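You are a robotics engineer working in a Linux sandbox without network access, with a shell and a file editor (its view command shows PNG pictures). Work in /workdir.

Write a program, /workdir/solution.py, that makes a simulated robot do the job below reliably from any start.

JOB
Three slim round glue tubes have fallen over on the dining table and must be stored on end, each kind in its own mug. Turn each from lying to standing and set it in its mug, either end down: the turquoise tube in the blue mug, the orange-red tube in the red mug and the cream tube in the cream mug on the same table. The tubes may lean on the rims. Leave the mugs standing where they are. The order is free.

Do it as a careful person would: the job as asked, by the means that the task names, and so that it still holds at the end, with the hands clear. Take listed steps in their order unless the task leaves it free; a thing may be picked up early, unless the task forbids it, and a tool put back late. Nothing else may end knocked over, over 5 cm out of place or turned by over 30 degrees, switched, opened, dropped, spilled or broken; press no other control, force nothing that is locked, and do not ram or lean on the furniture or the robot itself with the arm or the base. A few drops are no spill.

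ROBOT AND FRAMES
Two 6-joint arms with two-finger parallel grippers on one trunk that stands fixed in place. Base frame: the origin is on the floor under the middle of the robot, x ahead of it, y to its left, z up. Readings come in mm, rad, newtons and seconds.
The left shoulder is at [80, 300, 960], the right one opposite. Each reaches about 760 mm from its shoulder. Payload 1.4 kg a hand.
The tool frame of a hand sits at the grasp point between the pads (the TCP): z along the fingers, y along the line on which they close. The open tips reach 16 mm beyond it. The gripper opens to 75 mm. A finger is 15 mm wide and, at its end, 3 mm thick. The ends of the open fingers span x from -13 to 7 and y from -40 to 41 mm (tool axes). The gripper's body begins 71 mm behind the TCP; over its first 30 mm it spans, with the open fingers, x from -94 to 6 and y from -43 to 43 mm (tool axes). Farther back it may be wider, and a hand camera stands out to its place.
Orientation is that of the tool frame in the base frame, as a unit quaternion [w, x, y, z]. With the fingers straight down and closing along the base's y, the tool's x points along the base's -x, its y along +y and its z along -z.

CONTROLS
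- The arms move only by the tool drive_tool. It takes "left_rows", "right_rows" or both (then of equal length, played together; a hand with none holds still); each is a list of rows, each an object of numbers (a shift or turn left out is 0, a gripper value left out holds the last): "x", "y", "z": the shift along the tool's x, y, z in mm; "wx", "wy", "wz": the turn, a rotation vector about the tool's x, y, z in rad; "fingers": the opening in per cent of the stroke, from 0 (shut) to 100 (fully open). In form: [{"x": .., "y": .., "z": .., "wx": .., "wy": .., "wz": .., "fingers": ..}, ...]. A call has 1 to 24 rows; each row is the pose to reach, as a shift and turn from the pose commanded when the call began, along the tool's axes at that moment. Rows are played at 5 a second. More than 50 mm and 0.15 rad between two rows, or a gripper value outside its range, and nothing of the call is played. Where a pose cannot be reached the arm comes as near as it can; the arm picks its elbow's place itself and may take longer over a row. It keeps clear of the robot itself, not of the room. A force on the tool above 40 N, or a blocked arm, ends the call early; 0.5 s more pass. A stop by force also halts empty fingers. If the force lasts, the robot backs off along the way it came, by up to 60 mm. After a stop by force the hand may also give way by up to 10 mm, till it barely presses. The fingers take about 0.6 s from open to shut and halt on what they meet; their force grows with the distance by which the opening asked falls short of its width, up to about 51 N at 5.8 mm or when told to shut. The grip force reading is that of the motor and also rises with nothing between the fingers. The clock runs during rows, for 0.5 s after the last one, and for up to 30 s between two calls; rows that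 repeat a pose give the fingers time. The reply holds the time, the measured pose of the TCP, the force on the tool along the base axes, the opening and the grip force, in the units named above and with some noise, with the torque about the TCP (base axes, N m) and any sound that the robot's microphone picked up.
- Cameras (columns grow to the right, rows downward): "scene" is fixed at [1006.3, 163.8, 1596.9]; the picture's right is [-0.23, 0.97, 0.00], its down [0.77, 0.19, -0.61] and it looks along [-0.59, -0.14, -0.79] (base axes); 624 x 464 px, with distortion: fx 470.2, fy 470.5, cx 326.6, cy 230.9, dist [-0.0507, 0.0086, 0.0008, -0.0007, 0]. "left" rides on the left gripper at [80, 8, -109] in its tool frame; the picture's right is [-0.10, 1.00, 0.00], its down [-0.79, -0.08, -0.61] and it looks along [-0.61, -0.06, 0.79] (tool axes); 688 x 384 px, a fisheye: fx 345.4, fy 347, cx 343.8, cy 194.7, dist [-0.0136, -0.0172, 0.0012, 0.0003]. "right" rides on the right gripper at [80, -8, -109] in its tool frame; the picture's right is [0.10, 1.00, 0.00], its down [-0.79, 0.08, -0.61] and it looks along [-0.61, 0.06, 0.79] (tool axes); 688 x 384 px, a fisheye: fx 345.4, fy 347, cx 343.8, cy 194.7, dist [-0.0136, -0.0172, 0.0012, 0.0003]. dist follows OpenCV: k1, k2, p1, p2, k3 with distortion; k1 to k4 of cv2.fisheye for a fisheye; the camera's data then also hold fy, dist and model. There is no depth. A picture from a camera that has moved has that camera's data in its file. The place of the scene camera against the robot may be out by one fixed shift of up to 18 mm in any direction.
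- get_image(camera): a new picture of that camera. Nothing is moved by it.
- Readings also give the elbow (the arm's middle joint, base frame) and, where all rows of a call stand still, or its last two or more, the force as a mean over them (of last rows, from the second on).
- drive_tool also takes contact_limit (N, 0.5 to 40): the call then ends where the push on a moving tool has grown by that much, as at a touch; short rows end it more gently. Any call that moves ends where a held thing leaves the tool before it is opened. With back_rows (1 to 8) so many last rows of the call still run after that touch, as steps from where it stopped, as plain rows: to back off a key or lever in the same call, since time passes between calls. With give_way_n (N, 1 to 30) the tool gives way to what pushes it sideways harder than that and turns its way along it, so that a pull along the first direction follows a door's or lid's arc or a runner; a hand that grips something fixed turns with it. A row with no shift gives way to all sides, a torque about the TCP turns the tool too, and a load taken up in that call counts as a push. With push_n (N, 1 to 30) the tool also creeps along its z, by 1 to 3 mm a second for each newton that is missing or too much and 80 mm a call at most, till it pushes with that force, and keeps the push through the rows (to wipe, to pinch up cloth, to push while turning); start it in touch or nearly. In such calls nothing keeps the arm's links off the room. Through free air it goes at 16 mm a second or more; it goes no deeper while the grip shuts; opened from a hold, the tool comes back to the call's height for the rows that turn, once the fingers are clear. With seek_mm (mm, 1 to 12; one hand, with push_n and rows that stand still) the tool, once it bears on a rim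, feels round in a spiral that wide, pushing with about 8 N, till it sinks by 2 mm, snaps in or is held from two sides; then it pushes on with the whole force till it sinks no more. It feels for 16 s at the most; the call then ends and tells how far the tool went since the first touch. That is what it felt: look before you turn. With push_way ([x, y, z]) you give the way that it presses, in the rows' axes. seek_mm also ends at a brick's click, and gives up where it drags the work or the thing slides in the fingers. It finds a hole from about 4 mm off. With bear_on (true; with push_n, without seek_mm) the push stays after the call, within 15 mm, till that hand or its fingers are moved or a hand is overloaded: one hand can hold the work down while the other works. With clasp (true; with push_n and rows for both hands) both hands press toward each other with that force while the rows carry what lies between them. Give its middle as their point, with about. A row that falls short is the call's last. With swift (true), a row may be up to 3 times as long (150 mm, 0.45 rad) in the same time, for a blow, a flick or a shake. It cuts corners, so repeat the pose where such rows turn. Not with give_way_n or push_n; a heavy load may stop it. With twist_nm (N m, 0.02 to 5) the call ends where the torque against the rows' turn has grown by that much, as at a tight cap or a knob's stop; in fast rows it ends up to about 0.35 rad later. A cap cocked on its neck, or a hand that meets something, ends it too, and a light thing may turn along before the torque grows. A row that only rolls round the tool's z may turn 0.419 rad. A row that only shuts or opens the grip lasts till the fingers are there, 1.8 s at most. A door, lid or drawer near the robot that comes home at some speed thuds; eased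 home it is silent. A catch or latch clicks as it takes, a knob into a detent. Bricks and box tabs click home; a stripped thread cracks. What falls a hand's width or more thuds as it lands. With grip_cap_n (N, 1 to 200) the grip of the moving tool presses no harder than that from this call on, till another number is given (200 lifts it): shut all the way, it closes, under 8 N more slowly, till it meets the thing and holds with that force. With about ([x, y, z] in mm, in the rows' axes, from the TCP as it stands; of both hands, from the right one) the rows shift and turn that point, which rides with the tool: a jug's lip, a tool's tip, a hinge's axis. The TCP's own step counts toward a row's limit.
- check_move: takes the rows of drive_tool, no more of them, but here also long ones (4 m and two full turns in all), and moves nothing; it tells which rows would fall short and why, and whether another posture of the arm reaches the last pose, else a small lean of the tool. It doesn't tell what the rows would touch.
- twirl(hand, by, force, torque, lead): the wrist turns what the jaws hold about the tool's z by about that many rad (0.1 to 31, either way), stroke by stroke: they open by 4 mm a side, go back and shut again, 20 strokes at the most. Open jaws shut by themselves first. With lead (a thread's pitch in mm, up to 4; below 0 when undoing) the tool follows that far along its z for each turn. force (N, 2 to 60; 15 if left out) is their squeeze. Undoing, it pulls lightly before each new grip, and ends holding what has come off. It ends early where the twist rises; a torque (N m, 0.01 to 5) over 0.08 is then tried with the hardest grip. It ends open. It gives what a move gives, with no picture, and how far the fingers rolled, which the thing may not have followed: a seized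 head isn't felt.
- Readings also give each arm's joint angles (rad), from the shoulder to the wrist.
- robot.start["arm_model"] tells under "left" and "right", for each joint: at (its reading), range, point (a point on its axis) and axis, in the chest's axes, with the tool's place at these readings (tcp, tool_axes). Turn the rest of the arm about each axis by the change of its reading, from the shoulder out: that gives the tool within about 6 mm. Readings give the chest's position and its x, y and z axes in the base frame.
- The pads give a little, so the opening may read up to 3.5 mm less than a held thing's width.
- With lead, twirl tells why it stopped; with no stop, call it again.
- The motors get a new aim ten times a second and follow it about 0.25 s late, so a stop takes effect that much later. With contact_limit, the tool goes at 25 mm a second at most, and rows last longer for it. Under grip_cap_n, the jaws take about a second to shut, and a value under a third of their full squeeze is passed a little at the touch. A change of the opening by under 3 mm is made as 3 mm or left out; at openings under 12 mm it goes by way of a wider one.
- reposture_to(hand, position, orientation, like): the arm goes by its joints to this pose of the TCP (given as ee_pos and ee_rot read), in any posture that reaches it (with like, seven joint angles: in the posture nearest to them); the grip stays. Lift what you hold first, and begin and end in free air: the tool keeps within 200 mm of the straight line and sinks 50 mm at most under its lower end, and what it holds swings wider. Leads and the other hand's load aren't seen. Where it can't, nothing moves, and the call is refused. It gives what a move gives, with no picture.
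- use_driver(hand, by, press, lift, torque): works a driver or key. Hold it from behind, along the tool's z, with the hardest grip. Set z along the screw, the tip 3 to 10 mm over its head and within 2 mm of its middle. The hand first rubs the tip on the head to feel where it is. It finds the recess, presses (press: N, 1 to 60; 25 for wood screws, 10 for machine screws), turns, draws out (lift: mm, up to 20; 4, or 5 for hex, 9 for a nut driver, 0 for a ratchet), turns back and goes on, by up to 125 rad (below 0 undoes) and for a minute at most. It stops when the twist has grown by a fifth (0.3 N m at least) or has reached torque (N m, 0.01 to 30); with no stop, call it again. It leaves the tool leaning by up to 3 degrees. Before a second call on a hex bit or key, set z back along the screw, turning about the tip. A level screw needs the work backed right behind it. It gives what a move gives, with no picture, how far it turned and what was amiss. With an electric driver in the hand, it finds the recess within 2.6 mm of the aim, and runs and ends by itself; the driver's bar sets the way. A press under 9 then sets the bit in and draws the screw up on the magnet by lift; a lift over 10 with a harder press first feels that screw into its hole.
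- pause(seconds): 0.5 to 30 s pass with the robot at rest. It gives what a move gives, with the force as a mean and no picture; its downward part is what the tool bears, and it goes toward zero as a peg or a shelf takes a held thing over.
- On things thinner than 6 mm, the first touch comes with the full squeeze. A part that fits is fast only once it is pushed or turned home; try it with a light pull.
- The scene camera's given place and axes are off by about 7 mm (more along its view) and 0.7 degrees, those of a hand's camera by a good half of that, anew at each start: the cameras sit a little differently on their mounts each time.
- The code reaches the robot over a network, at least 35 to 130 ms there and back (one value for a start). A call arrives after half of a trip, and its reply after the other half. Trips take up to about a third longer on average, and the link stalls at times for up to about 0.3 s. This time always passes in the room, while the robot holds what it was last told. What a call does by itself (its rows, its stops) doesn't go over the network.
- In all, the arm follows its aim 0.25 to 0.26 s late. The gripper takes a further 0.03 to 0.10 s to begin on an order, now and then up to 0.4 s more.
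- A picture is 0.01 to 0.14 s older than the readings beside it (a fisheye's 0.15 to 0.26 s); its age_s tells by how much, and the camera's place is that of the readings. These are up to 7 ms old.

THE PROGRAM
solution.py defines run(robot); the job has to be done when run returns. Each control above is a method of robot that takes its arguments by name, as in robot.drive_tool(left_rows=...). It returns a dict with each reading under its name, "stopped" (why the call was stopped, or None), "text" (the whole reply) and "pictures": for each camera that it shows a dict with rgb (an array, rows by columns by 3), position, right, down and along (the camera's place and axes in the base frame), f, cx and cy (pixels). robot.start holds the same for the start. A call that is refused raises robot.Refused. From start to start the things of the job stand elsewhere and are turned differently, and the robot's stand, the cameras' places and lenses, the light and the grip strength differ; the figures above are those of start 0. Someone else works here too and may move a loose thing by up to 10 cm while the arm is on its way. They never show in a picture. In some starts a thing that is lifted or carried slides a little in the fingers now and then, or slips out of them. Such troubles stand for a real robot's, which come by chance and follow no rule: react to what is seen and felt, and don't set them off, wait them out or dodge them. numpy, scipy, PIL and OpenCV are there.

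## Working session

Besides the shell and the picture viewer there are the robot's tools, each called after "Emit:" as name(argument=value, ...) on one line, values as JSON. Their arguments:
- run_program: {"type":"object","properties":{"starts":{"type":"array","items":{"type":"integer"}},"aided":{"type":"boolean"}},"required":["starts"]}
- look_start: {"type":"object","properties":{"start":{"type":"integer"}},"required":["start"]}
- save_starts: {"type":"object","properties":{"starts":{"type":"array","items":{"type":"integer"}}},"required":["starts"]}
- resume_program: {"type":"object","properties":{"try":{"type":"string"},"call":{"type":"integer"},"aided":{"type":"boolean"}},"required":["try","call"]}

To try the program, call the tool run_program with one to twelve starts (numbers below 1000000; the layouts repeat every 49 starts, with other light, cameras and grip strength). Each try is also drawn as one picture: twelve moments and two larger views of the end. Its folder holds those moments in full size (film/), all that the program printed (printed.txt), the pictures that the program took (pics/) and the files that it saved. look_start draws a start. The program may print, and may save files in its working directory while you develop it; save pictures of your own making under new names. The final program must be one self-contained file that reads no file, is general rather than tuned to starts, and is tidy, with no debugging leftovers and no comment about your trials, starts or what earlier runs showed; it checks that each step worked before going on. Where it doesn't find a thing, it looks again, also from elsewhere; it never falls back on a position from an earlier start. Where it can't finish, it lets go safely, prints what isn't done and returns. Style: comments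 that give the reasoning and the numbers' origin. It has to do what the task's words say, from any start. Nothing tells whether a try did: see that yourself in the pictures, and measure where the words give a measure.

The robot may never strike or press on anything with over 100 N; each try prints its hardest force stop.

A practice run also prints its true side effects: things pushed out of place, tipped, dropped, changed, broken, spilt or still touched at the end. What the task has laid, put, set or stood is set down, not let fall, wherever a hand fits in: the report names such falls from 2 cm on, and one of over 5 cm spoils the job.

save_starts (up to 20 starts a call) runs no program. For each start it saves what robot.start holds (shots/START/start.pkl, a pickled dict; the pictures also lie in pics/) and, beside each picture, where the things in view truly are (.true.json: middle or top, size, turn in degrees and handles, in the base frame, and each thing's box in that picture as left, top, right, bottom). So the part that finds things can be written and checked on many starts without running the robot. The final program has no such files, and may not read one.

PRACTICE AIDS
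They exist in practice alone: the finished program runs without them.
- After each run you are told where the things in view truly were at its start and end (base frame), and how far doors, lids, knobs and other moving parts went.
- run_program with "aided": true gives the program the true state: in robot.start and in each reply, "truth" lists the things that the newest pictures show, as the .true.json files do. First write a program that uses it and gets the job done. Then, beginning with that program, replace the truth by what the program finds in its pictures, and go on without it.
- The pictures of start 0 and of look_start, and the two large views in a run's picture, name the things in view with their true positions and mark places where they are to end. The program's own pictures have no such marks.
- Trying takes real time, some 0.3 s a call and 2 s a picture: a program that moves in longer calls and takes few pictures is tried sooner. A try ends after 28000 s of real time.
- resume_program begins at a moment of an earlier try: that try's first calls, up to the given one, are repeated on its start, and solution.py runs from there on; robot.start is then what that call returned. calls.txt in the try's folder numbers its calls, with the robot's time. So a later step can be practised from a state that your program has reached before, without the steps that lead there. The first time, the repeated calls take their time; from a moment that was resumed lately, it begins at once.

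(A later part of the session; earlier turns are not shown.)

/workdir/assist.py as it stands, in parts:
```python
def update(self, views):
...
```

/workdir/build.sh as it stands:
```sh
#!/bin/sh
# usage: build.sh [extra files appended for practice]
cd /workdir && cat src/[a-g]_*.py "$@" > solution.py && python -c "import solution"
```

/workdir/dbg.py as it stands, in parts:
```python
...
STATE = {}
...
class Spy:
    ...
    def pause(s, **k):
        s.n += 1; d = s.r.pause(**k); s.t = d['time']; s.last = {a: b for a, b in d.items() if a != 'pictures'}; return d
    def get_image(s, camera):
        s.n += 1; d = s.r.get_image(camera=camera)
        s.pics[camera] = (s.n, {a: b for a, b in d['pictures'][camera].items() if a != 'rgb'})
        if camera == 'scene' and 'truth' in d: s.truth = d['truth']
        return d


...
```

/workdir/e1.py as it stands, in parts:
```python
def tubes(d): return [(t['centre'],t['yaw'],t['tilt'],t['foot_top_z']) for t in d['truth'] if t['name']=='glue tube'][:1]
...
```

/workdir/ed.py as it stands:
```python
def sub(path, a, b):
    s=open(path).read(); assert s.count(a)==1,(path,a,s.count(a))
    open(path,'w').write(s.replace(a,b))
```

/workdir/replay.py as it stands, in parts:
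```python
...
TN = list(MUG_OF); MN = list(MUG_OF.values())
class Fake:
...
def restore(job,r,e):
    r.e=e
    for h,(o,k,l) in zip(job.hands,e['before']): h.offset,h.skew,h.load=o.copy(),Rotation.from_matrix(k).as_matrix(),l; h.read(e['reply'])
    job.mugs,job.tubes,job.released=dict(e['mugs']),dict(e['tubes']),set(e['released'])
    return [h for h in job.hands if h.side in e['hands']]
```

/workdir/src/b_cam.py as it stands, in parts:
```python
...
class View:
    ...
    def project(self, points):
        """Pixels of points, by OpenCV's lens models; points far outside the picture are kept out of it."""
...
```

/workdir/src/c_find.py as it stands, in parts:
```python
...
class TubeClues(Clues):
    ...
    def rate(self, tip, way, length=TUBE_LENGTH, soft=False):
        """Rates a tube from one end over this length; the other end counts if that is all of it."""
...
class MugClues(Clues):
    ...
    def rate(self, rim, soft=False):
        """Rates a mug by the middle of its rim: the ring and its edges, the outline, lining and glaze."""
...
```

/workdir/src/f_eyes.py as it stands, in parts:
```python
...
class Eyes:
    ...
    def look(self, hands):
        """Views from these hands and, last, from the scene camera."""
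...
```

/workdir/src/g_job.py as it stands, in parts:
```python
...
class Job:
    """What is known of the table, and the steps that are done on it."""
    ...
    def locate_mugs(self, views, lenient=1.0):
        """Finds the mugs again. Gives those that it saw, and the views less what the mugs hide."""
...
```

Emit:
run_program(starts=[101,107,113,119,125,131,137,143,108,110], aided=false)

```text
start 101: the program ran to its end; ended at 193 s after 148 calls; force stops 0; side effects: none; picture: runs/016_start101/film.png
truly, at the start (base frame, mm): glue tube middle [325.0, -120.0, 774.0], turned -90.0 degrees; mug middle [597.0, -11.0, 807.0], turned 73.0 degrees; glue tube middle [295.0, 0.0, 774.0], turned -90.0 degrees; mug middle [417.0, 190.0, 807.0], turned 166.0 degrees; glue tube middle [475.0, -200.0, 774.0], turned -90.0 degrees; mug middle [784.0, -172.0, 807.0], turned -13.0 degrees; mobile phone middle [460.0, 370.0, 765.0], turned -140.0 degrees
truly, at the end (base frame, mm): glue tube middle [596.0, -30.0, 841.0], turned -63.0 degrees; mug middle [597.0, -11.0, 807.0], turned 73.0 degrees; glue tube middle [440.0, 184.0, 841.0], turned -70.0 degrees; mug middle [417.0, 190.0, 807.0], turned 166.0 degrees; glue tube middle [766.0, -174.0, 841.0], turned -84.0 degrees; mug middle [784.0, -172.0, 807.0], turned -13.0 degrees; mobile phone middle [460.0, 370.0, 765.0], turned -140.0 degrees
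truly, parts that move: remote control channel button slides from 0 (shut) to 3 (open) mm: -0 at the start, -0 to -0 on the way, -0 at the end; remote control power button slides from 0 (shut) to 3 (open) mm: -0 at the start, -0 to -0 on the way, -0 at the end

start 107: the program ran to its end; ended at 256 s after 192 calls; force stops 0; side effects: none; picture: runs/016_start107/film.png
truly, at the start (base frame, mm): glue tube middle [375.0, -120.0, 774.0], turned -90.0 degrees; mug middle [649.0, 0.0, 807.0], turned 0.0 degrees; glue tube middle [345.0, 0.0, 774.0], turned -90.0 degrees; mug middle [552.0, 172.0, 807.0], turned 117.0 degrees; glue tube middle [525.0, -200.0, 774.0], turned -90.0 degrees; mug middle [767.0, -219.0, 807.0], turned -126.0 degrees; mobile phone middle [510.0, 370.0, 765.0], turned -140.0 degrees
truly, at the end (base frame, mm): glue tube middle [631.0, 2.0, 841.0], turned -53.0 degrees; mug middle [649.0, 0.0, 807.0], turned 0.0 degrees; glue tube middle [563.0, 151.0, 841.0], turned -106.0 degrees; mug middle [552.0, 172.0, 807.0], turned 117.0 degrees; glue tube middle [783.0, -202.0, 841.0], turned 74.0 degrees; mug middle [767.0, -219.0, 807.0], turned -126.0 degrees; mobile phone middle [510.0, 370.0, 765.0], turned -140.0 degrees
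truly, parts that move: remote control channel button slides from 0 (shut) to 3 (open) mm: -0 at the start, -0 to -0 on the way, -0 at the end; remote control power button slides from 0 (shut) to 3 (open) mm: -0 at the start, -0 to -0 on the way, -0 at the end

start 113: the program ran to its end; ended at 193 s after 158 calls; force stops 0; side effects: none; picture: runs/016_start113/film.png
truly, at the start (base frame, mm): glue tube middle [275.0, -170.0, 774.0], turned -90.0 degrees; mug middle [537.0, -113.0, 807.0], turned -135.0 degrees; glue tube middle [245.0, -50.0, 774.0], turned -90.0 degrees; mug middle [417.0, 161.0, 807.0], turned 148.0 degrees; glue tube middle [425.0, -250.0, 774.0], turned -90.0 degrees; mug middle [682.0, -135.0, 807.0], turned 178.0 degrees; mobile phone middle [410.0, 320.0, 765.0], turned -140.0 degrees
truly, at the end (base frame, mm): glue tube middle [559.0, -99.0, 841.0], turned -76.0 degrees; mug middle [537.0, -113.0, 807.0], turned -135.0 degrees; glue tube middle [438.0, 150.0, 841.0], turned -156.0 degrees; mug middle [417.0, 161.0, 807.0], turned 148.0 degrees; glue tube middle [704.0, -136.0, 841.0], turned -72.0 degrees; mug middle [682.0, -135.0, 807.0], turned 178.0 degrees; mobile phone middle [410.0, 320.0, 765.0], turned -140.0 degrees
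truly, parts that move: remote control channel button slides from 0 (shut) to 3 (open) mm: -0 at the start, -0 to -0 on the way, -0 at the end; remote control power button slides from 0 (shut) to 3 (open) mm: -0 at the start, -0 to -0 on the way, -0 at the end

start 119: the program ran to its end; ended at 286 s after 203 calls; force stops 0; side effects: none; picture: runs/016_start119/film.png
truly, at the start (base frame, mm): glue tube middle [375.0, -120.0, 774.0], turned -90.0 degrees; mug middle [654.0, -46.0, 807.0], turned -8.0 degrees; glue tube middle [345.0, 0.0, 774.0], turned -90.0 degrees; mug middle [603.0, 118.0, 807.0], turned 66.0 degrees; glue tube middle [525.0, -200.0, 774.0], turned -90.0 degrees; mug middle [781.0, -189.0, 807.0], turned -71.0 degrees; mobile phone middle [510.0, 370.0, 765.0], turned -140.0 degrees
truly, at the end (base frame, mm): glue tube middle [636.0, -46.0, 841.0], turned -26.0 degrees; mug middle [654.0, -46.0, 807.0], turned -8.0 degrees; glue tube middle [595.0, 98.0, 841.0], turned -102.0 degrees; mug middle [603.0, 118.0, 807.0], turned 66.0 degrees; glue tube middle [780.0, -169.0, 841.0], turned 91.0 degrees; mug middle [781.0, -189.0, 807.0], turned -71.0 degrees; mobile phone middle [510.0, 370.0, 765.0], turned -140.0 degrees
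truly, parts that move: remote control channel button slides from 0 (shut) to 3 (open) mm: -0 at the start, -0 to -0 on the way, -0 at the end; remote control power button slides from 0 (shut) to 3 (open) mm: -0 at the start, -0 to -0 on the way, -0 at the end
Trouble: the turquoise tube is not where it was.

start 125: the program ran to its end; ended at 279 s after 215 calls; force stops 0; side effects: none; picture: runs/016_start125/film.png
truly, at the start (base frame, mm): glue tube middle [375.0, -120.0, 774.0], turned -90.0 degrees; mug middle [624.0, 27.0, 807.0], turned -61.0 degrees; glue tube middle [345.0, 0.0, 774.0], turned -90.0 degrees; mug middle [502.0, 191.0, 807.0], turned 125.0 degrees; glue tube middle [525.0, -200.0, 774.0], turned -90.0 degrees; mug middle [784.0, -117.0, 807.0], turned -65.0 degrees; mobile phone middle [510.0, 370.0, 765.0], turned -140.0 degrees
truly, at the end (base frame, mm): glue tube middle [616.0, 44.0, 841.0], turned -55.0 degrees; mug middle [624.0, 27.0, 807.0], turned -61.0 degrees; glue tube middle [516.0, 177.0, 841.0], turned -112.0 degrees; mug middle [502.0, 191.0, 807.0], turned 125.0 degrees; glue tube middle [779.0, -96.0, 841.0], turned 166.0 degrees; mug middle [784.0, -117.0, 807.0], turned -65.0 degrees; mobile phone middle [510.0, 370.0, 765.0], turned -140.0 degrees
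truly, parts that move: remote control channel button slides from 0 (shut) to 3 (open) mm: -0 at the start, -0 to -0 on the way, -0 at the end; remote control power button slides from 0 (shut) to 3 (open) mm: -0 at the start, -0 to -0 on the way, -0 at the end

start 131: the program ran to its end; ended at 212 s after 161 calls; force stops 0; side effects: none; picture: runs/016_start131/film.png
truly, at the start (base frame, mm): glue tube middle [428.0, 110.0, 774.0], turned -135.0 degrees; mug middle [697.0, 0.0, 807.0], turned -51.0 degrees; glue tube middle [491.0, 216.0, 774.0], turned -135.0 degrees; mug middle [761.0, 180.0, 807.0], turned -4.0 degrees; glue tube middle [477.0, -53.0, 774.0], turned -135.0 degrees; mug middle [703.0, -257.0, 807.0], turned -153.0 degrees
truly, at the end (base frame, mm): glue tube middle [691.0, 15.0, 841.0], turned -106.0 degrees; mug middle [697.0, 0.0, 807.0], turned -51.0 degrees; glue tube middle [746.0, 181.0, 841.0], turned -99.0 degrees; mug middle [761.0, 180.0, 807.0], turned -4.0 degrees; glue tube middle [722.0, -250.0, 841.0], turned 121.0 degrees; mug middle [703.0, -257.0, 807.0], turned -153.0 degrees
truly, parts that move: remote control channel button slides from 0 (shut) to 3 (open) mm: -0 at the start, -0 to -0 on the way, -0 at the end

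start 137: the program ran to its end; ended at 264 s after 201 calls; force stops 0; side effects: none; picture: runs/016_start137/film.png
truly, at the start (base frame, mm): glue tube middle [375.0, -120.0, 774.0], turned -90.0 degrees; mug middle [627.0, -45.0, 807.0], turned -158.0 degrees; glue tube middle [345.0, 0.0, 774.0], turned -90.0 degrees; mug middle [494.0, 161.0, 807.0], turned 24.0 degrees; glue tube middle [525.0, -200.0, 774.0], turned -90.0 degrees; mug middle [740.0, -184.0, 807.0], turned -79.0 degrees; mobile phone middle [510.0, 370.0, 765.0], turned -140.0 degrees
truly, at the end (base frame, mm): glue tube middle [646.0, -34.0, 841.0], turned -56.0 degrees; mug middle [627.0, -45.0, 807.0], turned -158.0 degrees; glue tube middle [477.0, 155.0, 841.0], turned -162.0 degrees; mug middle [494.0, 161.0, 807.0], turned 24.0 degrees; glue tube middle [735.0, -167.0, 841.0], turned -69.0 degrees; mug middle [740.0, -184.0, 807.0], turned -79.0 degrees; mobile phone middle [510.0, 370.0, 765.0], turned -140.0 degrees
truly, parts that move: remote control channel button slides from 0 (shut) to 3 (open) mm: -0 at the start, -0 to -0 on the way, -0 at the end; remote control power button slides from 0 (shut) to 3 (open) mm: -0 at the start, -0 to -0 on the way, -0 at the end
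Trouble: the turquoise tube is not where it was.

start 143: the program ran to its end; ended at 233 s after 154 calls; force stops 0; side effects: glue stick is still touched; picture: runs/016_start143/film.png
truly, at the start (base frame, mm): glue tube middle [275.0, -170.0, 774.0], turned -90.0 degrees; mug middle [488.0, -106.0, 807.0], turned 151.0 degrees; glue tube middle [245.0, -50.0, 774.0], turned -90.0 degrees; mug middle [434.0, 96.0, 807.0], turned -48.0 degrees; glue tube middle [425.0, -250.0, 774.0], turned -90.0 degrees; mug middle [672.0, -228.0, 807.0], turned -152.0 degrees; mobile phone middle [410.0, 320.0, 765.0], turned -140.0 degrees
truly, at the end (base frame, mm): glue tube middle [508.0, -112.0, 841.0], turned -66.0 degrees; mug middle [488.0, -106.0, 807.0], turned 151.0 degrees; glue tube middle [197.0, -49.0, 828.0], turned -52.0 degrees; mug middle [434.0, 96.0, 807.0], turned -48.0 degrees; glue tube middle [693.0, -216.0, 841.0], turned -83.0 degrees; mug middle [672.0, -228.0, 807.0], turned -152.0 degrees; mobile phone middle [410.0, 320.0, 765.0], turned -140.0 degrees
truly, parts that move: remote control channel button slides from 0 (shut) to 3 (open) mm: -0 at the start, -0 to -0 on the way, -0 at the end; remote control power button slides from 0 (shut) to 3 (open) mm: -0 at the start, -0 to -0 on the way, -0 at the end
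Trouble: the tube has left the left hand.
Not done: the orange-red tube was not seen to stand in the red mug.

start 108: the program ran to its end; ended at 225 s after 161 calls; force stops 0; side effects: none; picture: runs/016_start108/film.png
truly, at the start (base frame, mm): glue tube middle [325.0, -170.0, 774.0], turned -90.0 degrees; mug middle [604.0, -61.0, 807.0], turned 45.0 degrees; glue tube middle [295.0, -50.0, 774.0], turned -90.0 degrees; mug middle [408.0, 161.0, 807.0], turned -175.0 degrees; glue tube middle [475.0, -250.0, 774.0], turned -90.0 degrees; mug middle [752.0, -219.0, 807.0], turned -127.0 degrees; mobile phone middle [460.0, 320.0, 765.0], turned -140.0 degrees
truly, at the end (base frame, mm): glue tube middle [594.0, -73.0, 841.0], turned -64.0 degrees; mug middle [604.0, -61.0, 807.0], turned 45.0 degrees; glue tube middle [426.0, 164.0, 841.0], turned -163.0 degrees; mug middle [408.0, 161.0, 807.0], turned -175.0 degrees; glue tube middle [760.0, -200.0, 841.0], turned -84.0 degrees; mug middle [752.0, -219.0, 807.0], turned -127.0 degrees; mobile phone middle [460.0, 320.0, 765.0], turned -140.0 degrees
truly, parts that move: remote control channel button slides from 0 (shut) to 3 (open) mm: -0 at the start, -0 to -0 on the way, -0 at the end; remote control power button slides from 0 (shut) to 3 (open) mm: -0 at the start, -0 to -0 on the way, -0 at the end

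start 110: the program ran to its end; ended at 204 s after 157 calls; force stops 0; side effects: none; picture: runs/016_start110/film.png
truly, at the start (base frame, mm): glue tube middle [325.0, -170.0, 774.0], turned -90.0 degrees; mug middle [610.0, -38.0, 807.0], turned -87.0 degrees; glue tube middle [295.0, -50.0, 774.0], turned -90.0 degrees; mug middle [484.0, 134.0, 807.0], turned 119.0 degrees; glue tube middle [475.0, -250.0, 774.0], turned -90.0 degrees; mug middle [745.0, -224.0, 807.0], turned -174.0 degrees; mobile phone middle [460.0, 320.0, 765.0], turned -140.0 degrees
truly, at the end (base frame, mm): glue tube middle [613.0, -16.0, 841.0], turned -62.0 degrees; mug middle [610.0, -38.0, 807.0], turned -87.0 degrees; glue tube middle [496.0, 117.0, 841.0], turned -124.0 degrees; mug middle [484.0, 134.0, 807.0], turned 119.0 degrees; glue tube middle [763.0, -226.0, 841.0], turned -72.0 degrees; mug middle [745.0, -224.0, 807.0], turned -175.0 degrees; mobile phone middle [460.0, 320.0, 765.0], turned -140.0 degrees
truly, parts that move: remote control channel button slides from 0 (shut) to 3 (open) mm: -0 at the start, -0 to -0 on the way, -0 at the end; remote control power button slides from 0 (shut) to 3 (open) mm: -0 at the start, -0 to -0 on the way, -0 at the end
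```

View /workdir/runs/016_start143/film.png

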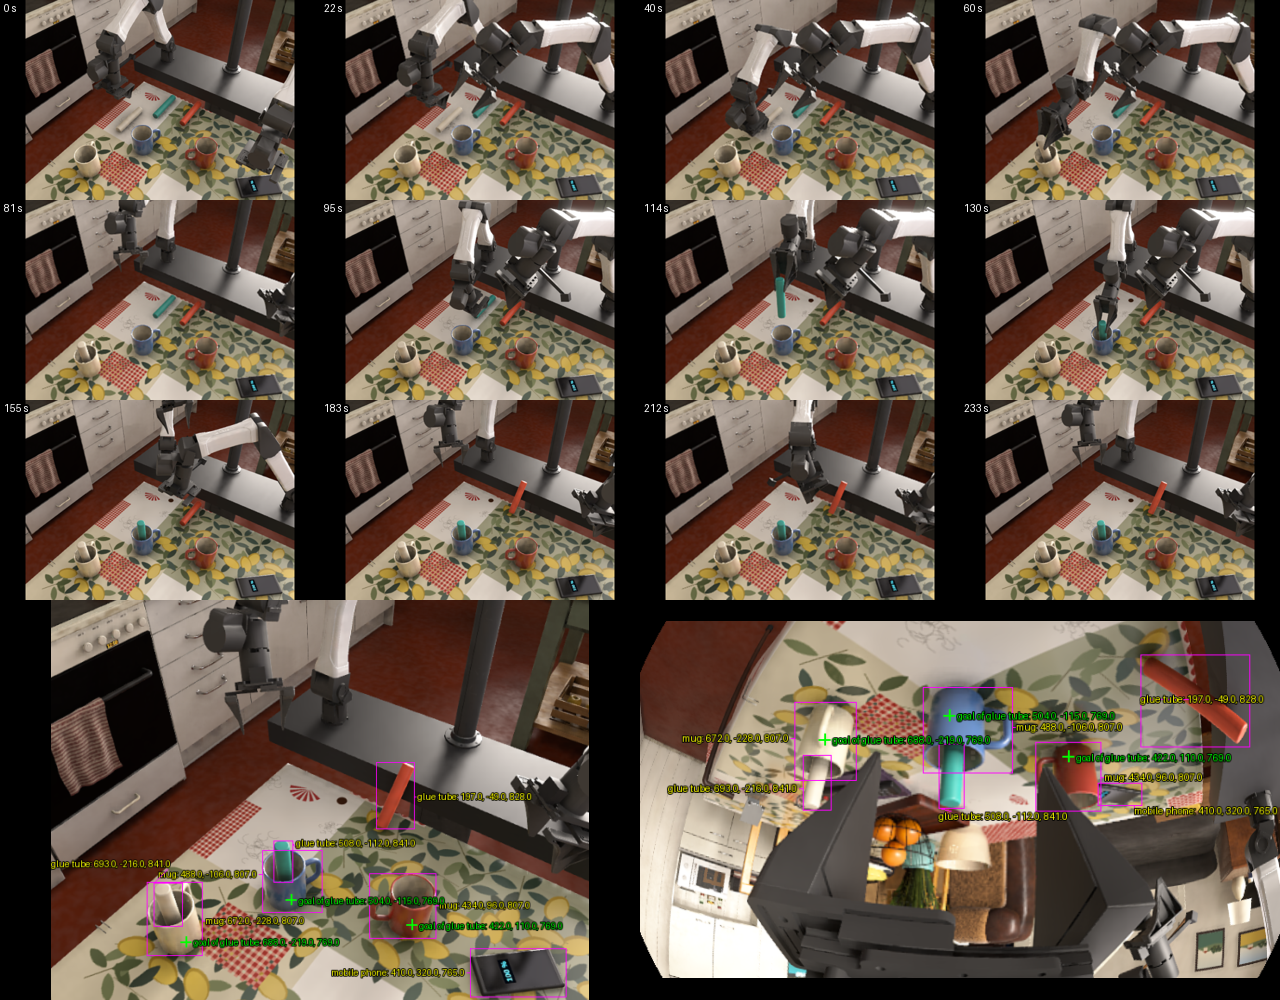

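```bash
cd /workdir && md5sum solution.py && ls runs/016_start143 runs/016_start143/pics | head -120 && cat runs/016_start143/calls.txt | cut -c1-160 | tail -90
```

```text
d5c47f97d9f217eb3567748cf168e9eb  solution.py
runs/016_start143:
calls.txt
film
film.png
pics
printed.txt
solution.py

runs/016_start143/pics:
000_left.json
000_left.png
000_right.json
000_right.png
000_scene.json
000_scene.png
005_left.json
005_left.png
006_right.json
006_right.png
007_scene.json
007_scene.png
014_right.json
014_right.png
015_scene.json
015_scene.png
018_right.json
018_right.png
019_scene.json
019_scene.png
034_left.json
034_left.png
035_scene.json
035_scene.png
039_left.json
039_left.png
040_scene.json
040_scene.png
051_left.json
051_left.png
052_scene.json
052_scene.png
064_left.json
064_left.png
065_right.json
065_right.png
066_scene.json
066_scene.png
071_right.json
071_right.png
072_scene.json
072_scene.png
075_right.json
075_right.png
076_scene.json
076_scene.png
091_left.json
091_left.png
092_scene.json
092_scene.png
096_left.json
096_left.png
097_scene.json
097_scene.png
108_left.json
108_left.png
109_scene.json
109_scene.png
117_left.json
117_left.png
118_right.json
118_right.png
119_scene.json
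119_scene.png
125_left.json
125_left.png
126_scene.json
126_scene.png
129_left.json
129_left.png
130_scene.json
130_scene.png
147_left.json
147_left.png
148_right.json
148_right.png
149_scene.json
149_scene.png
152_right.json
152_right.png
153_scene.json
153_scene.png
158_left.json
158_left.png
159_scene.json
159_scene.png
165_right.json
165_right.png
166_scene.json
166_scene.png
173_left.json
173_left.png
174_scene.json
174_scene.png
65 95.2 s get_image
66 97.2 s drive_tool
67 98.0 s drive_tool
68 98.9 s drive_tool
69 99.7 s drive_tool
70 100.6 s drive_tool
71 101.4 s drive_tool
72 105.4 s drive_tool
73 107.3 s drive_tool
74 110.9 s drive_tool
75 113.5 s drive_tool
76 114.7 s pause
77 114.8 s get_image
78 115.0 s get_image
79 117.3 s drive_tool
80 118.3 s drive_tool
81 119.4 s pause
82 119.5 s get_image
83 119.7 s get_image
84 122.0 s drive_tool
85 123.0 s drive_tool
86 124.1 s drive_tool
87 125.1 s drive_tool
88 125.9 s drive_tool
89 126.8 s drive_tool
90 127.6 s drive_tool
91 128.4 s drive_tool
92 129.6 s pause
93 129.7 s get_image
94 129.8 s get_image
95 133.0 s drive_tool
96 134.2 s drive_tool
97 137.1 s drive_tool
98 139.3 s drive_tool
99 141.3 s drive_tool
100 142.5 s pause
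101 142.6 s get_image
102 142.7 s get_image
103 142.9 s get_image
104 148.8 s drive_tool
105 151.1 s drive_tool
106 153.2 s drive_tool
107 154.3 s pause
108 154.4 s get_image
109 154.6 s get_image
110 156.9 s drive_tool
111 158.0 s pause
112 158.2 s get_image
113 158.3 s get_image
114 160.4 s drive_tool
115 161.2 s drive_tool
116 162.0 s drive_tool
117 162.9 s drive_tool
118 163.7 s drive_tool
119 167.6 s drive_tool
120 169.2 s drive_tool
121 171.3 s drive_tool
122 172.1 s drive_tool
123 174.2 s drive_tool
124 176.8 s drive_tool
125 179.1 s drive_tool
126 181.1 s drive_tool
127 182.2 s pause
128 182.4 s get_image
129 182.5 s get_image
130 182.7 s get_image
131 188.4 s drive_tool
132 189.5 s pause
133 189.7 s get_image
134 189.8 s get_image
135 193.4 s drive_tool
136 198.9 s drive_tool
137 200.0 s pause
138 200.1 s get_image
139 200.3 s get_image
140 204.2 s drive_tool
141 209.7 s drive_tool
142 212.3 s drive_tool
143 213.5 s pause
144 213.6 s get_image
145 213.7 s get_image
146 216.9 s drive_tool
147 219.3 s drive_tool
148 224.8 s drive_tool
149 226.8 s drive_tool
150 227.9 s pause
151 228.1 s get_image
152 228.2 s get_image
153 231.1 s drive_tool
154 233.1 s drive_tool
```

```bash
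cd /workdir && cp solution.py good_v2.py && rm -rf src_v3 && cp -r src src_v3 && cat replay.py && echo ---- && cat dbg.py && echo ---- && cat t_slip.py && ls runs | tail -40
```

```text
import pickle,glob,cv2,os
for f in ('a_head','b_cam','c_find','d_arm','e_plan','f_eyes','g_job'): exec(open(f'/workdir/src/{f}.py').read())
np.set_printoptions(precision=1,suppress=True,linewidth=200)
TN = list(MUG_OF); MN = list(MUG_OF.values())
class Fake:
    def __init__(s,run):
        s.run=run; s.D=pickle.load(open(run+'/log.pkl','rb')); s.start=dict(s.D['start'])
        ns=sorted(n for e in s.D['log'] for c,(n,p) in e['pics'].items()); fs=sorted(int(os.path.basename(f).split('_')[0]) for f in glob.glob(run+'/pics/*.png'))[3:]
        s.num=dict(zip(ns,fs)); s.num[0]=0
        s.start['pictures']={c:dict(p,rgb=s.rgb(0,c)) for c,p in s.D['start_pics'].items()}
    def rgb(s,n,c): return cv2.imread(f'{s.run}/pics/{s.num[n]:03d}_{c}.png')[...,::-1]
    def pause(s,**k): return s.e['reply']
    def get_image(s,camera):
        n,p=s.e['pics'][camera]; return {'pictures':{camera:dict(p,rgb=s.rgb(n,camera))}}
def restore(job,r,e):
    r.e=e
    for h,(o,k,l) in zip(job.hands,e['before']): h.offset,h.skew,h.load=o.copy(),Rotation.from_matrix(k).as_matrix(),l; h.read(e['reply'])
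    job.mugs,job.tubes,job.released=dict(e['mugs']),dict(e['tubes']),set(e['released'])
    return [h for h in job.hands if h.side in e['hands']]
----


# ---------------- debugging wrapper (not part of the final program) ----------------
import pickle, time, traceback
np.set_printoptions(precision=1, suppress=True, linewidth=200)
LOG = []
STATE = {}
TN = list(MUG_OF); MN = list(MUG_OF.values())


class Spy:
    def __init__(s, robot):
        s.r = robot; s.start = robot.start; s.Refused = robot.Refused; s.n = 0; s.t = 0; s.pics = {}; s.truth = None; s.moves = []
    def drive_tool(s, **k):
        s.n += 1
        d = s.r.drive_tool(**k); s.t = d['time']; side = 'left' if 'left_rows' in k else 'right'
        s.moves.append((s.n, side, k, {a: b for a, b in d.items() if a not in ('pictures',)}))
        if d['stopped']: print('  STOP', s.n, d['stopped'][:70], d[side + '_opening'], end=' ')
        if 'out of reach' in d['text']: t = d['text']; print('  REACH', s.n, t[t.index('out of reach') + 45:][:70], end='')
        return d
    def pause(s, **k):
        s.n += 1; d = s.r.pause(**k); s.t = d['time']; s.last = {a: b for a, b in d.items() if a != 'pictures'}; return d
    def get_image(s, camera):
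        s.n += 1; d = s.r.get_image(camera=camera)
        s.pics[camera] = (s.n, {a: b for a, b in d['pictures'][camera].items() if a != 'rgb'})
        if camera == 'scene' and 'truth' in d: s.truth = d['truth']
        return d


def true_things(truth):
    if not truth: return None
    T = [t for t in truth if t['name'] == 'glue tube']; M = [t for t in truth if t['name'] == 'mug']
    if len(T) != 3 or len(M) != 3: return None
    o = {}
    for n, t in zip(TN, T):
        y, a = np.radians([t['yaw'], t['tilt']])
        o[n] = (np.array(t['centre']), np.array([np.sin(y) * np.sin(a), -np.cos(y) * np.sin(a), np.cos(a)]))
    for n, t in zip(MN, M):
        y = np.radians(t['yaw']); o[n] = np.r_[np.array(t['centre'][:2]) - 19.5 * heading(y)[:2], y]
    return o


_look = Eyes.look
def look(self, hands, *a, **k):
    spy = self.robot; spy.pics = {}
    before = [(h.offset.copy(), h.skew.copy(), h.load) for h in self.hands]
    job = STATE['job']
    views = _look(self, hands, *a, **k)
    tt = true_things(spy.truth)
    if tt: STATE['true'] = tt
    for h, (o, k, l) in zip(self.hands, before):
        if h in hands and np.array_equal(o, h.offset) and np.array_equal(k, h.skew): print(f' [unreg {h.side[0]} #{spy.n}]', end='')
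    LOG.append(dict(tag=[f.name for f in traceback.extract_stack()[-5:-1]], pics=spy.pics, reply=spy.last, hands=[h.side for h in hands], before=before,
                    after=[(h.offset.copy(), h.skew.copy()) for h in self.hands], true=tt, truth=spy.truth, n=spy.n, name=STATE.get('name'),
                    mugs=dict(job.mugs), tubes=dict(job.tubes), released=set(job.released), stored=set(job.stored), last_at=dict(job.last_at)))
    return views
Eyes.look = look


def traced(cls, name, show=lambda *a: ''):
    f = getattr(cls, name)
    def g(self, *a, **k):
        spy = STATE['spy']
        if name in ('take', 'stand'): STATE['name'] = a[1]
        print(('\n' if name == 'take' else ' | ') + f'{name} #{spy.n}', show(*a), end='')
        return f(self, *a, **k)
    setattr(cls, name, g)
traced(Job, 'take', lambda h, n, load, pose: f'{h.side[0]} {n[:4]} a{np.degrees(np.arcsin(load[1][2])):.0f} {pose[0]:.0f},{pose[1]:.0f}')
traced(Job, 'lay', lambda h, pose: f'{pose[0]:.0f},{pose[1]:.0f}')
traced(Job, 'stand')

_td = Hand.touch_down
def td(self, place, axes, beyond):
    o = _td(self, place, axes, beyond); print(f'  td{(self.pose[0] - place)[2]:+.0f}', end=''); return o
Hand.touch_down = td

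def err(tag, name, v):
    tt = STATE.get('true'); LOG[-1].setdefault('notes', []).append((tag, name, v))
_sv = Job.survey
def sv(self):
    n = len(LOG); _sv(self); tt = STATE.get('true')
    if len(LOG) > n + 1: print(f' [survey +{len(LOG) - n - 1}]', end='')
    for k in (TN + MN) if tt else ():
        if k in MN: e = norm(self.mugs[k][:2] - tt[k][:2]) if k in self.mugs else 999
        elif tt[k][0][2] < 800: e = norm(self.tubes[k][:2] - tt[k][0][:2]) if k in self.tubes else 999
        else: e = 0 if k in self.stored else 999
        if e > 12: print(f' [BAD {k} {e:.0f} #{STATE["spy"].n}]', end='')
        if k in self.mugs and np.cos(self.mugs[k][2] - tt[k][2]) < 0.9: print(f' [handle {k}]', end='')
Job.survey = sv
_sl = Job.sight_load
def sl(self, hand, name):
    n = len(LOG); _sl(self, hand, name); tt = STATE.get('true'); m = MUG_OF[name]
    if len(LOG) > n + 1: print(f' [sight +{len(LOG) - n - 1}]', end='')
    if tt:
        p, a = hand.pose; e = p + a @ hand.load[0] - tt[name][0] - np.r_[self.mugs[m][:2] - tt[m][:2], 0]
        print(f' e{norm(e):.0f}', end='')
    else: print(' s', end='')
Job.sight_load = sl

_init = Job.__init__
def init(self, robot):
    _init(self, robot); STATE['job'] = self
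Job.__init__ = init

_run = run
def run(robot):
    spy = STATE['spy'] = Spy(robot); t0 = time.process_time()
    try:
        _run(spy)
    finally:
        pickle.dump(dict(log=LOG, moves=spy.moves, start={a: b for a, b in robot.start.items() if a != 'pictures'},
                         start_pics={c: {a: b for a, b in p.items() if a != 'rgb'} for c, p in robot.start['pictures'].items()}), open('log.pkl', 'wb'))
        print(f'\nend #{spy.n} t{spy.t:.0f} cpu {time.process_time() - t0:.0f}')
----
from replay import *
import sys
for run in sorted(glob.glob('runs/01[0-9]_*'))[:]:
    if not os.path.exists(run+'/log.pkl'): continue
    D=pickle.load(open(run+'/log.pkl','rb')); M=D['moves']; L=D['log']
    for k,(n,side,rows,d) in enumerate(M):
        if d['stopped'] and 'left the tool' in d['stopped']:
            g=max(j for j in range(k) if 'grip_cap_n' in M[j][2]); e0=[e for e in L if e['n']<n][-1]; e1=[e for e in L if e['n']>n][0]; name=e0['name']
            p=np.array(d[side+'_ee_pos']); p0=np.array(M[g][3][side+'_ee_pos']); w,x,y,z=d[side+'_ee_rot']; A=Rotation.from_quat([x,y,z,w]).as_matrix()
            end=e1['true'][name][0] if e1['true'] else np.full(3,np.nan); R=rows[side+'_rows']; v=np.array([R[1][a]-R[0][a] for a in 'xyz']) if len(R)>1 else np.zeros(3)
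            print(run[5:].replace('start',''),name[:4],'dt %.1f'%(d['time']-M[g][3]['time']),'calls',k-g,'from',p0.round()[:2],'at',p.round(),'dist %.0f'%norm(p-p0),'tilt %.0f'%np.degrees(np.arcsin(-A[2,0])),'v %.0f'%(5*norm(v)),'end',end.round()[:2],'rolled %.0f'%norm((end-p-45*A[:,0])[:2]))
013_start19
013_start20
013_start22
013_start23
013_start24
013_start25
013_start26
013_start27
014_start26
014_start28
014_start29
014_start30
014_start31
014_start32
014_start35
014_start36
014_start37
014_start38
015_start26
015_start39
015_start40
015_start41
015_start42
015_start43
015_start44
015_start45
015_start48
015_start50
015_start56
015_start62
016_start101
016_start107
016_start108
016_start110
016_start113
016_start119
016_start125
016_start131
016_start137
016_start143
```

View /workdir/runs/016_start119/film.png

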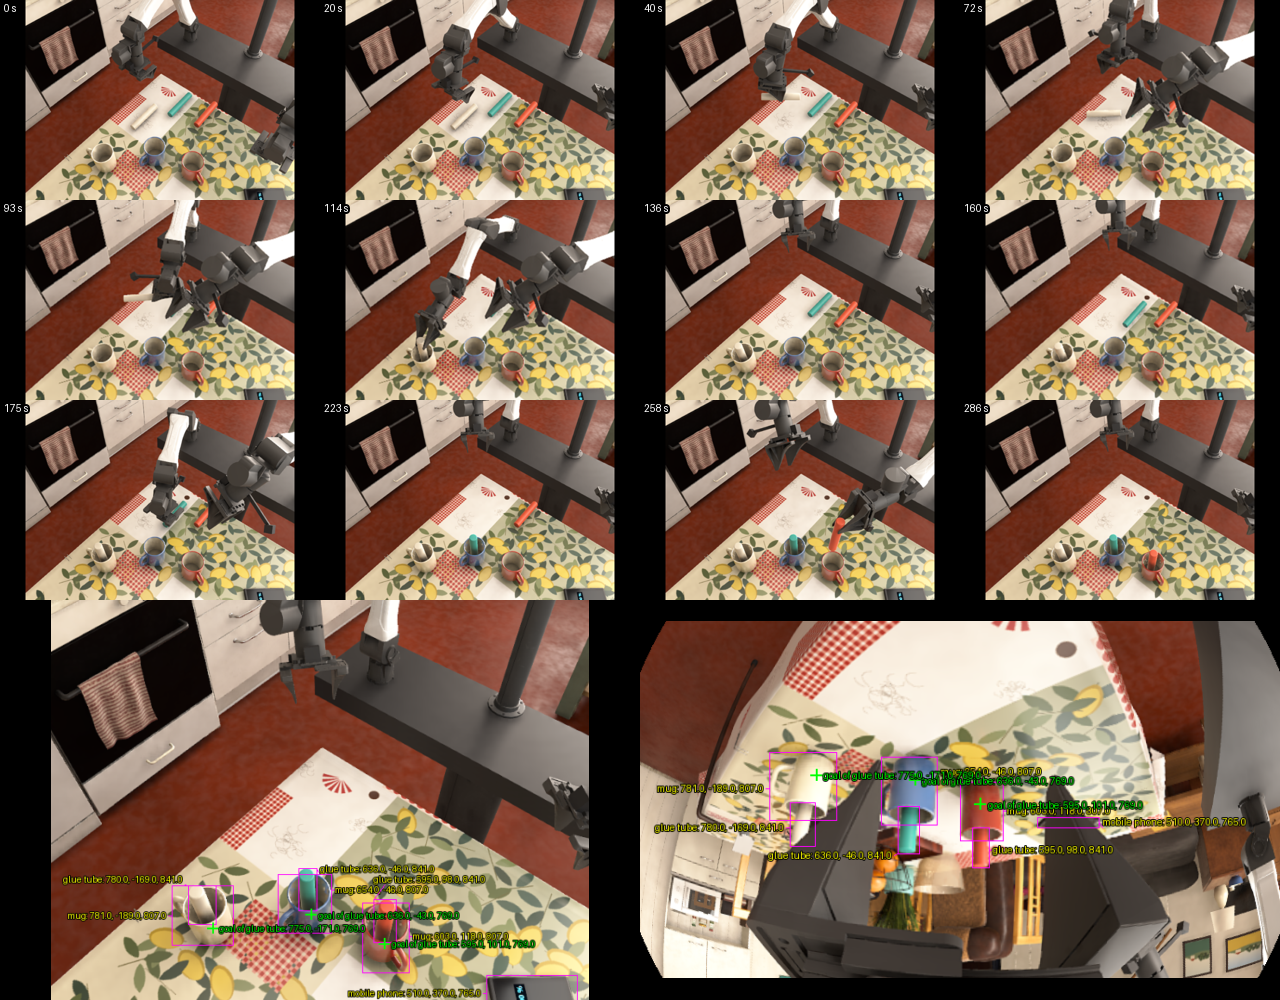

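```bash
cd /workdir && ./build.sh dbg.py && cat assist.py | head -60
```

```text
def update(self, views):
    tt = STATE['true']; found = set()
    for n in MN: self.mugs[n] = tt[n]; found.add(n)
    for n in TN:
        c, u = tt[n]
        if c[2] < 780: self.tubes[n] = np.r_[c[:2], np.arctan2(u[1], u[0])]; found.add(n); self.released.discard(n); self.stored.discard(n)
        else: self.tubes.pop(n, None)
    if not len(self.bare):
        self.bare = np.vstack([tube_balls(tt[n])[:, :2] for n in TN] + [tt[n][None, :2] for n in MN] + [tt[TN[2]][0][None, :2] + [-60, -50]])
    return found
Job.update = update

def sight_load(self, hand, name):
    self.update(self.eyes.look([self.other(hand)]))
    STATE['spy'].get_image(hand.side); LOG[-1]['pics'] = STATE['spy'].pics
    place, axes = hand.pose; c, u = STATE['true'][name]
    e = c - place - axes @ hand.load[0]
    print(f' e{norm(e):.0f}', end='')
    hand.correct(np.r_[e, 0, 0, 0])
    return True
Job.sight_load = sight_load
```

Emit:
resume_program(try="016_start143", call=127, aided=true)

```text
start 143: the program crashed; ended at 182 s after 0 calls; force stops 0; side effects: glue stick is still touched; picture: runs/017_start143/film.png
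truly, at the start (base frame, mm): glue tube middle [275.0, -170.0, 774.0], turned -90.0 degrees; mug middle [488.0, -106.0, 807.0], turned 151.0 degrees; glue tube middle [245.0, -50.0, 774.0], turned -90.0 degrees; mug middle [434.0, 96.0, 807.0], turned -48.0 degrees; glue tube middle [425.0, -250.0, 774.0], turned -90.0 degrees; mug middle [672.0, -228.0, 807.0], turned -152.0 degrees; mobile phone middle [410.0, 320.0, 765.0], turned -140.0 degrees
truly, at the end (base frame, mm): glue tube middle [508.0, -112.0, 841.0], turned -66.0 degrees; mug middle [488.0, -106.0, 807.0], turned 151.0 degrees; glue tube middle [194.0, -50.0, 829.0], turned -51.0 degrees; mug middle [434.0, 96.0, 807.0], turned -48.0 degrees; glue tube middle [693.0, -216.0, 841.0], turned -83.0 degrees; mug middle [672.0, -228.0, 807.0], turned -152.0 degrees; mobile phone middle [410.0, 320.0, 765.0], turned -140.0 degrees

end #0 t0 cpu 0
Traceback (most recent call last):
  File "solution.py", line 1584, in run
    _run(spy)
    ~~~~^^^^^
  File "solution.py", line 1458, in run
    job = Job(robot)
  File "solution.py", line 1577, in init
    _init(self, robot); STATE['job'] = self
    ~~~~~^^^^^^^^^^^^^
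  File "solution.py", line 1159, in __init__
    self.hands = [Hand(robot, "left"), Hand(robot, "right")]
                  ~~~~^^^^^^^^^^^^^^^
  File "solution.py", line 767, in __init__
    camera, (place, axes) = View(robot.start["pictures"][side]), self.pose
                                 ~~~~~~~~~~~~~~~~~~~~~~~^^^^^^
KeyError: 'left'
```

```bash
cd /workdir && python - <<'E'
from ed import sub
sub('dbg.py','''    spy = STATE['spy'] = Spy(robot); t0 = time.process_time()
''','''    if not all(c in robot.start.get('pictures', {}) for c in ('left', 'right')):
        robot.start.update({a: b for a, b in robot.pause(seconds=0.5).items() if a != 'pictures'})
        robot.start['pictures'] = {c: robot.get_image(camera=c)['pictures'][c] for c in ('scene', 'left', 'right')}
    spy = STATE['spy'] = Spy(robot); t0 = time.process_time()
''')
sub('dbg.py','''            pickle.dump(''','''            pickle.dump(''') if False else None
sub('dbg.py','''                         start_pics={c: {a: b for a, b in p.items() if a != 'rgb'} for c, p in robot.start['pictures'].items()})''','''                         start_pics={c: {a: b for a, b in p.items() if a != 'rgb'} for c, p in robot.start['pictures'].items()}, rgb=RGB)''')
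sub('dbg.py','''LOG = []
''','''LOG = []
RGB = {}
''')
sub('dbg.py','''        if camera == 'scene' and 'truth' in d''','''        RGB[s.n] = cv2.imencode('.png', np.asarray(d['pictures'][camera]['rgb'], np.uint8))[1]
        if camera == 'scene' and 'truth' in d''')
sub('replay.py','''        s.num=dict(zip(ns,fs)); s.num[0]=0
        s.start['pictures']={c:dict(p,rgb=s.rgb(0,c)) for c,p in s.D['start_pics'].items()}
    def rgb(s,n,c): return''','''        s.num=dict(zip(ns,fs)); s.num[0]=0
        s.start['pictures']={c:dict(p,rgb=np.zeros((384,688,3))) for c,p in s.D['start_pics'].items()}
    def rgb(s,n,c): return cv2.imdecode(s.D['rgb'][n],1) if 'rgb' in s.D else''')
E
./build.sh dbg.py; df -h . | tail -1
```

```text
/dev/vda        252G  4.0G   78G   5% /
```

Emit:
resume_program(try="016_start143", call=127, aided=true)

```text
start 143: the program ran to its end; ended at 237 s after 32 calls; force stops 0; side effects: glue stick is still touched; picture: runs/018_start143/film.png
truly, at the start (base frame, mm): glue tube middle [275.0, -170.0, 774.0], turned -90.0 degrees; mug middle [488.0, -106.0, 807.0], turned 151.0 degrees; glue tube middle [245.0, -50.0, 774.0], turned -90.0 degrees; mug middle [434.0, 96.0, 807.0], turned -48.0 degrees; glue tube middle [425.0, -250.0, 774.0], turned -90.0 degrees; mug middle [672.0, -228.0, 807.0], turned -152.0 degrees; mobile phone middle [410.0, 320.0, 765.0], turned -140.0 degrees
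truly, at the end (base frame, mm): glue tube middle [508.0, -112.0, 841.0], turned -66.0 degrees; mug middle [488.0, -106.0, 807.0], turned 151.0 degrees; glue tube middle [197.0, -49.0, 828.0], turned -52.0 degrees; mug middle [434.0, 96.0, 807.0], turned -48.0 degrees; glue tube middle [693.0, -216.0, 841.0], turned -83.0 degrees; mug middle [672.0, -228.0, 807.0], turned -152.0 degrees; mobile phone middle [410.0, 320.0, 765.0], turned -140.0 degrees
truly, parts that move: remote control channel button slides from 0 (shut) to 3 (open) mm: -0 at the start, -0 to -0 on the way, -0 at the end; remote control power button slides from 0 (shut) to 3 (open) mm: -0 at the start, -0 to -0 on the way, -0 at the end
 [survey +4] [BAD orange-red tube 999 #28]Not done: the orange-red tube was not seen to stand in the red mug.

end #28 t237 cpu 22
```

```bash
cd /workdir && export OMP_NUM_THREADS=1 OPENBLAS_NUM_THREADS=1 && cat > t_prop.py <<'E'
from replay import *
import sys
def survey_views(run, first=0, count=5):
    r=Fake(run); job=Job(r); L=r.D['log']
    if first: job.eyes.look(restore(job,r,L[0]))
    views=[]
    for i,e in enumerate(L[first:first+count]):
        v=job.eyes.look(restore(job,r,e)); views+= v if not i else v[:1]
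    seen,past=job.locate_mugs(views)
    return job,r,L[first],past
def draw(views,tubes,path,size=150):
    tiles=[]
    for v in views:
        im=v.rgb.astype(np.uint8).copy(); im[v.depth<100]//=2
        im=cv2.resize(im,None,fx=2,fy=2)
        for (c,w),col in zip(tubes,[(0,255,0),(0,0,255)]):
            px=(2*v.project(c+np.linspace(-75,75,7)[:,None]*w)+0.5).astype(np.int32); cv2.polylines(im,[px],False,col,1)
        x,y=(2*v.project(tubes[0][0])).astype(int); im=np.pad(im,((900,900),(900,900),(0,0)))
        x,y=np.clip([x,y],-600,1500)
        tiles.append(im[y+900-size:y+900+size,x+900-size:x+900+size])
    while len(tiles)%4: tiles.append(tiles[0]*0)
    cv2.imwrite(path,np.vstack([np.hstack(tiles[i:i+4]) for i in range(0,len(tiles),4)])[...,::-1])
if __name__=='__main__':
    job,r,e,past=survey_views('runs/018_start143')
    t=e['true'][TN[1]]; print(t, job.mugs)
    for v in past: print(v.place, TubeClues(v,TN[1]).rate((t[0]-75*t[1])[None],t[1][None]))
    draw(past,[t],'v/prop.png')
E
python t_prop.py
```

```text
(array([194., -50., 829.]), array([-0.4, -0.3,  0.8])) {'blue mug': array([ 500.8, -117.3,    2.7]), 'red mug': array([419.6, 107.5,   5.5]), 'cream mug': array([ 685.4, -221. ,    3.6])}
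[ 265.2  364.5 1061.1] (array([0.1]), array([1.]))
[ 256.9 -370.5 1072.4] (array([0.2]), array([1.]))
[ 962.5  297.4 1601.7] (array([-0.1]), array([0.4]))
[ 126.2   90.3 1040.2] (array([0.]), array([0.6]))
[ 140.  -129.6 1031.3] (array([0.]), array([0.]))
[ 619.   264.4 1027.9] (array([0.]), array([0.]))
[ 610.2 -299.5 1074.2] (array([0.]), array([0.]))
```

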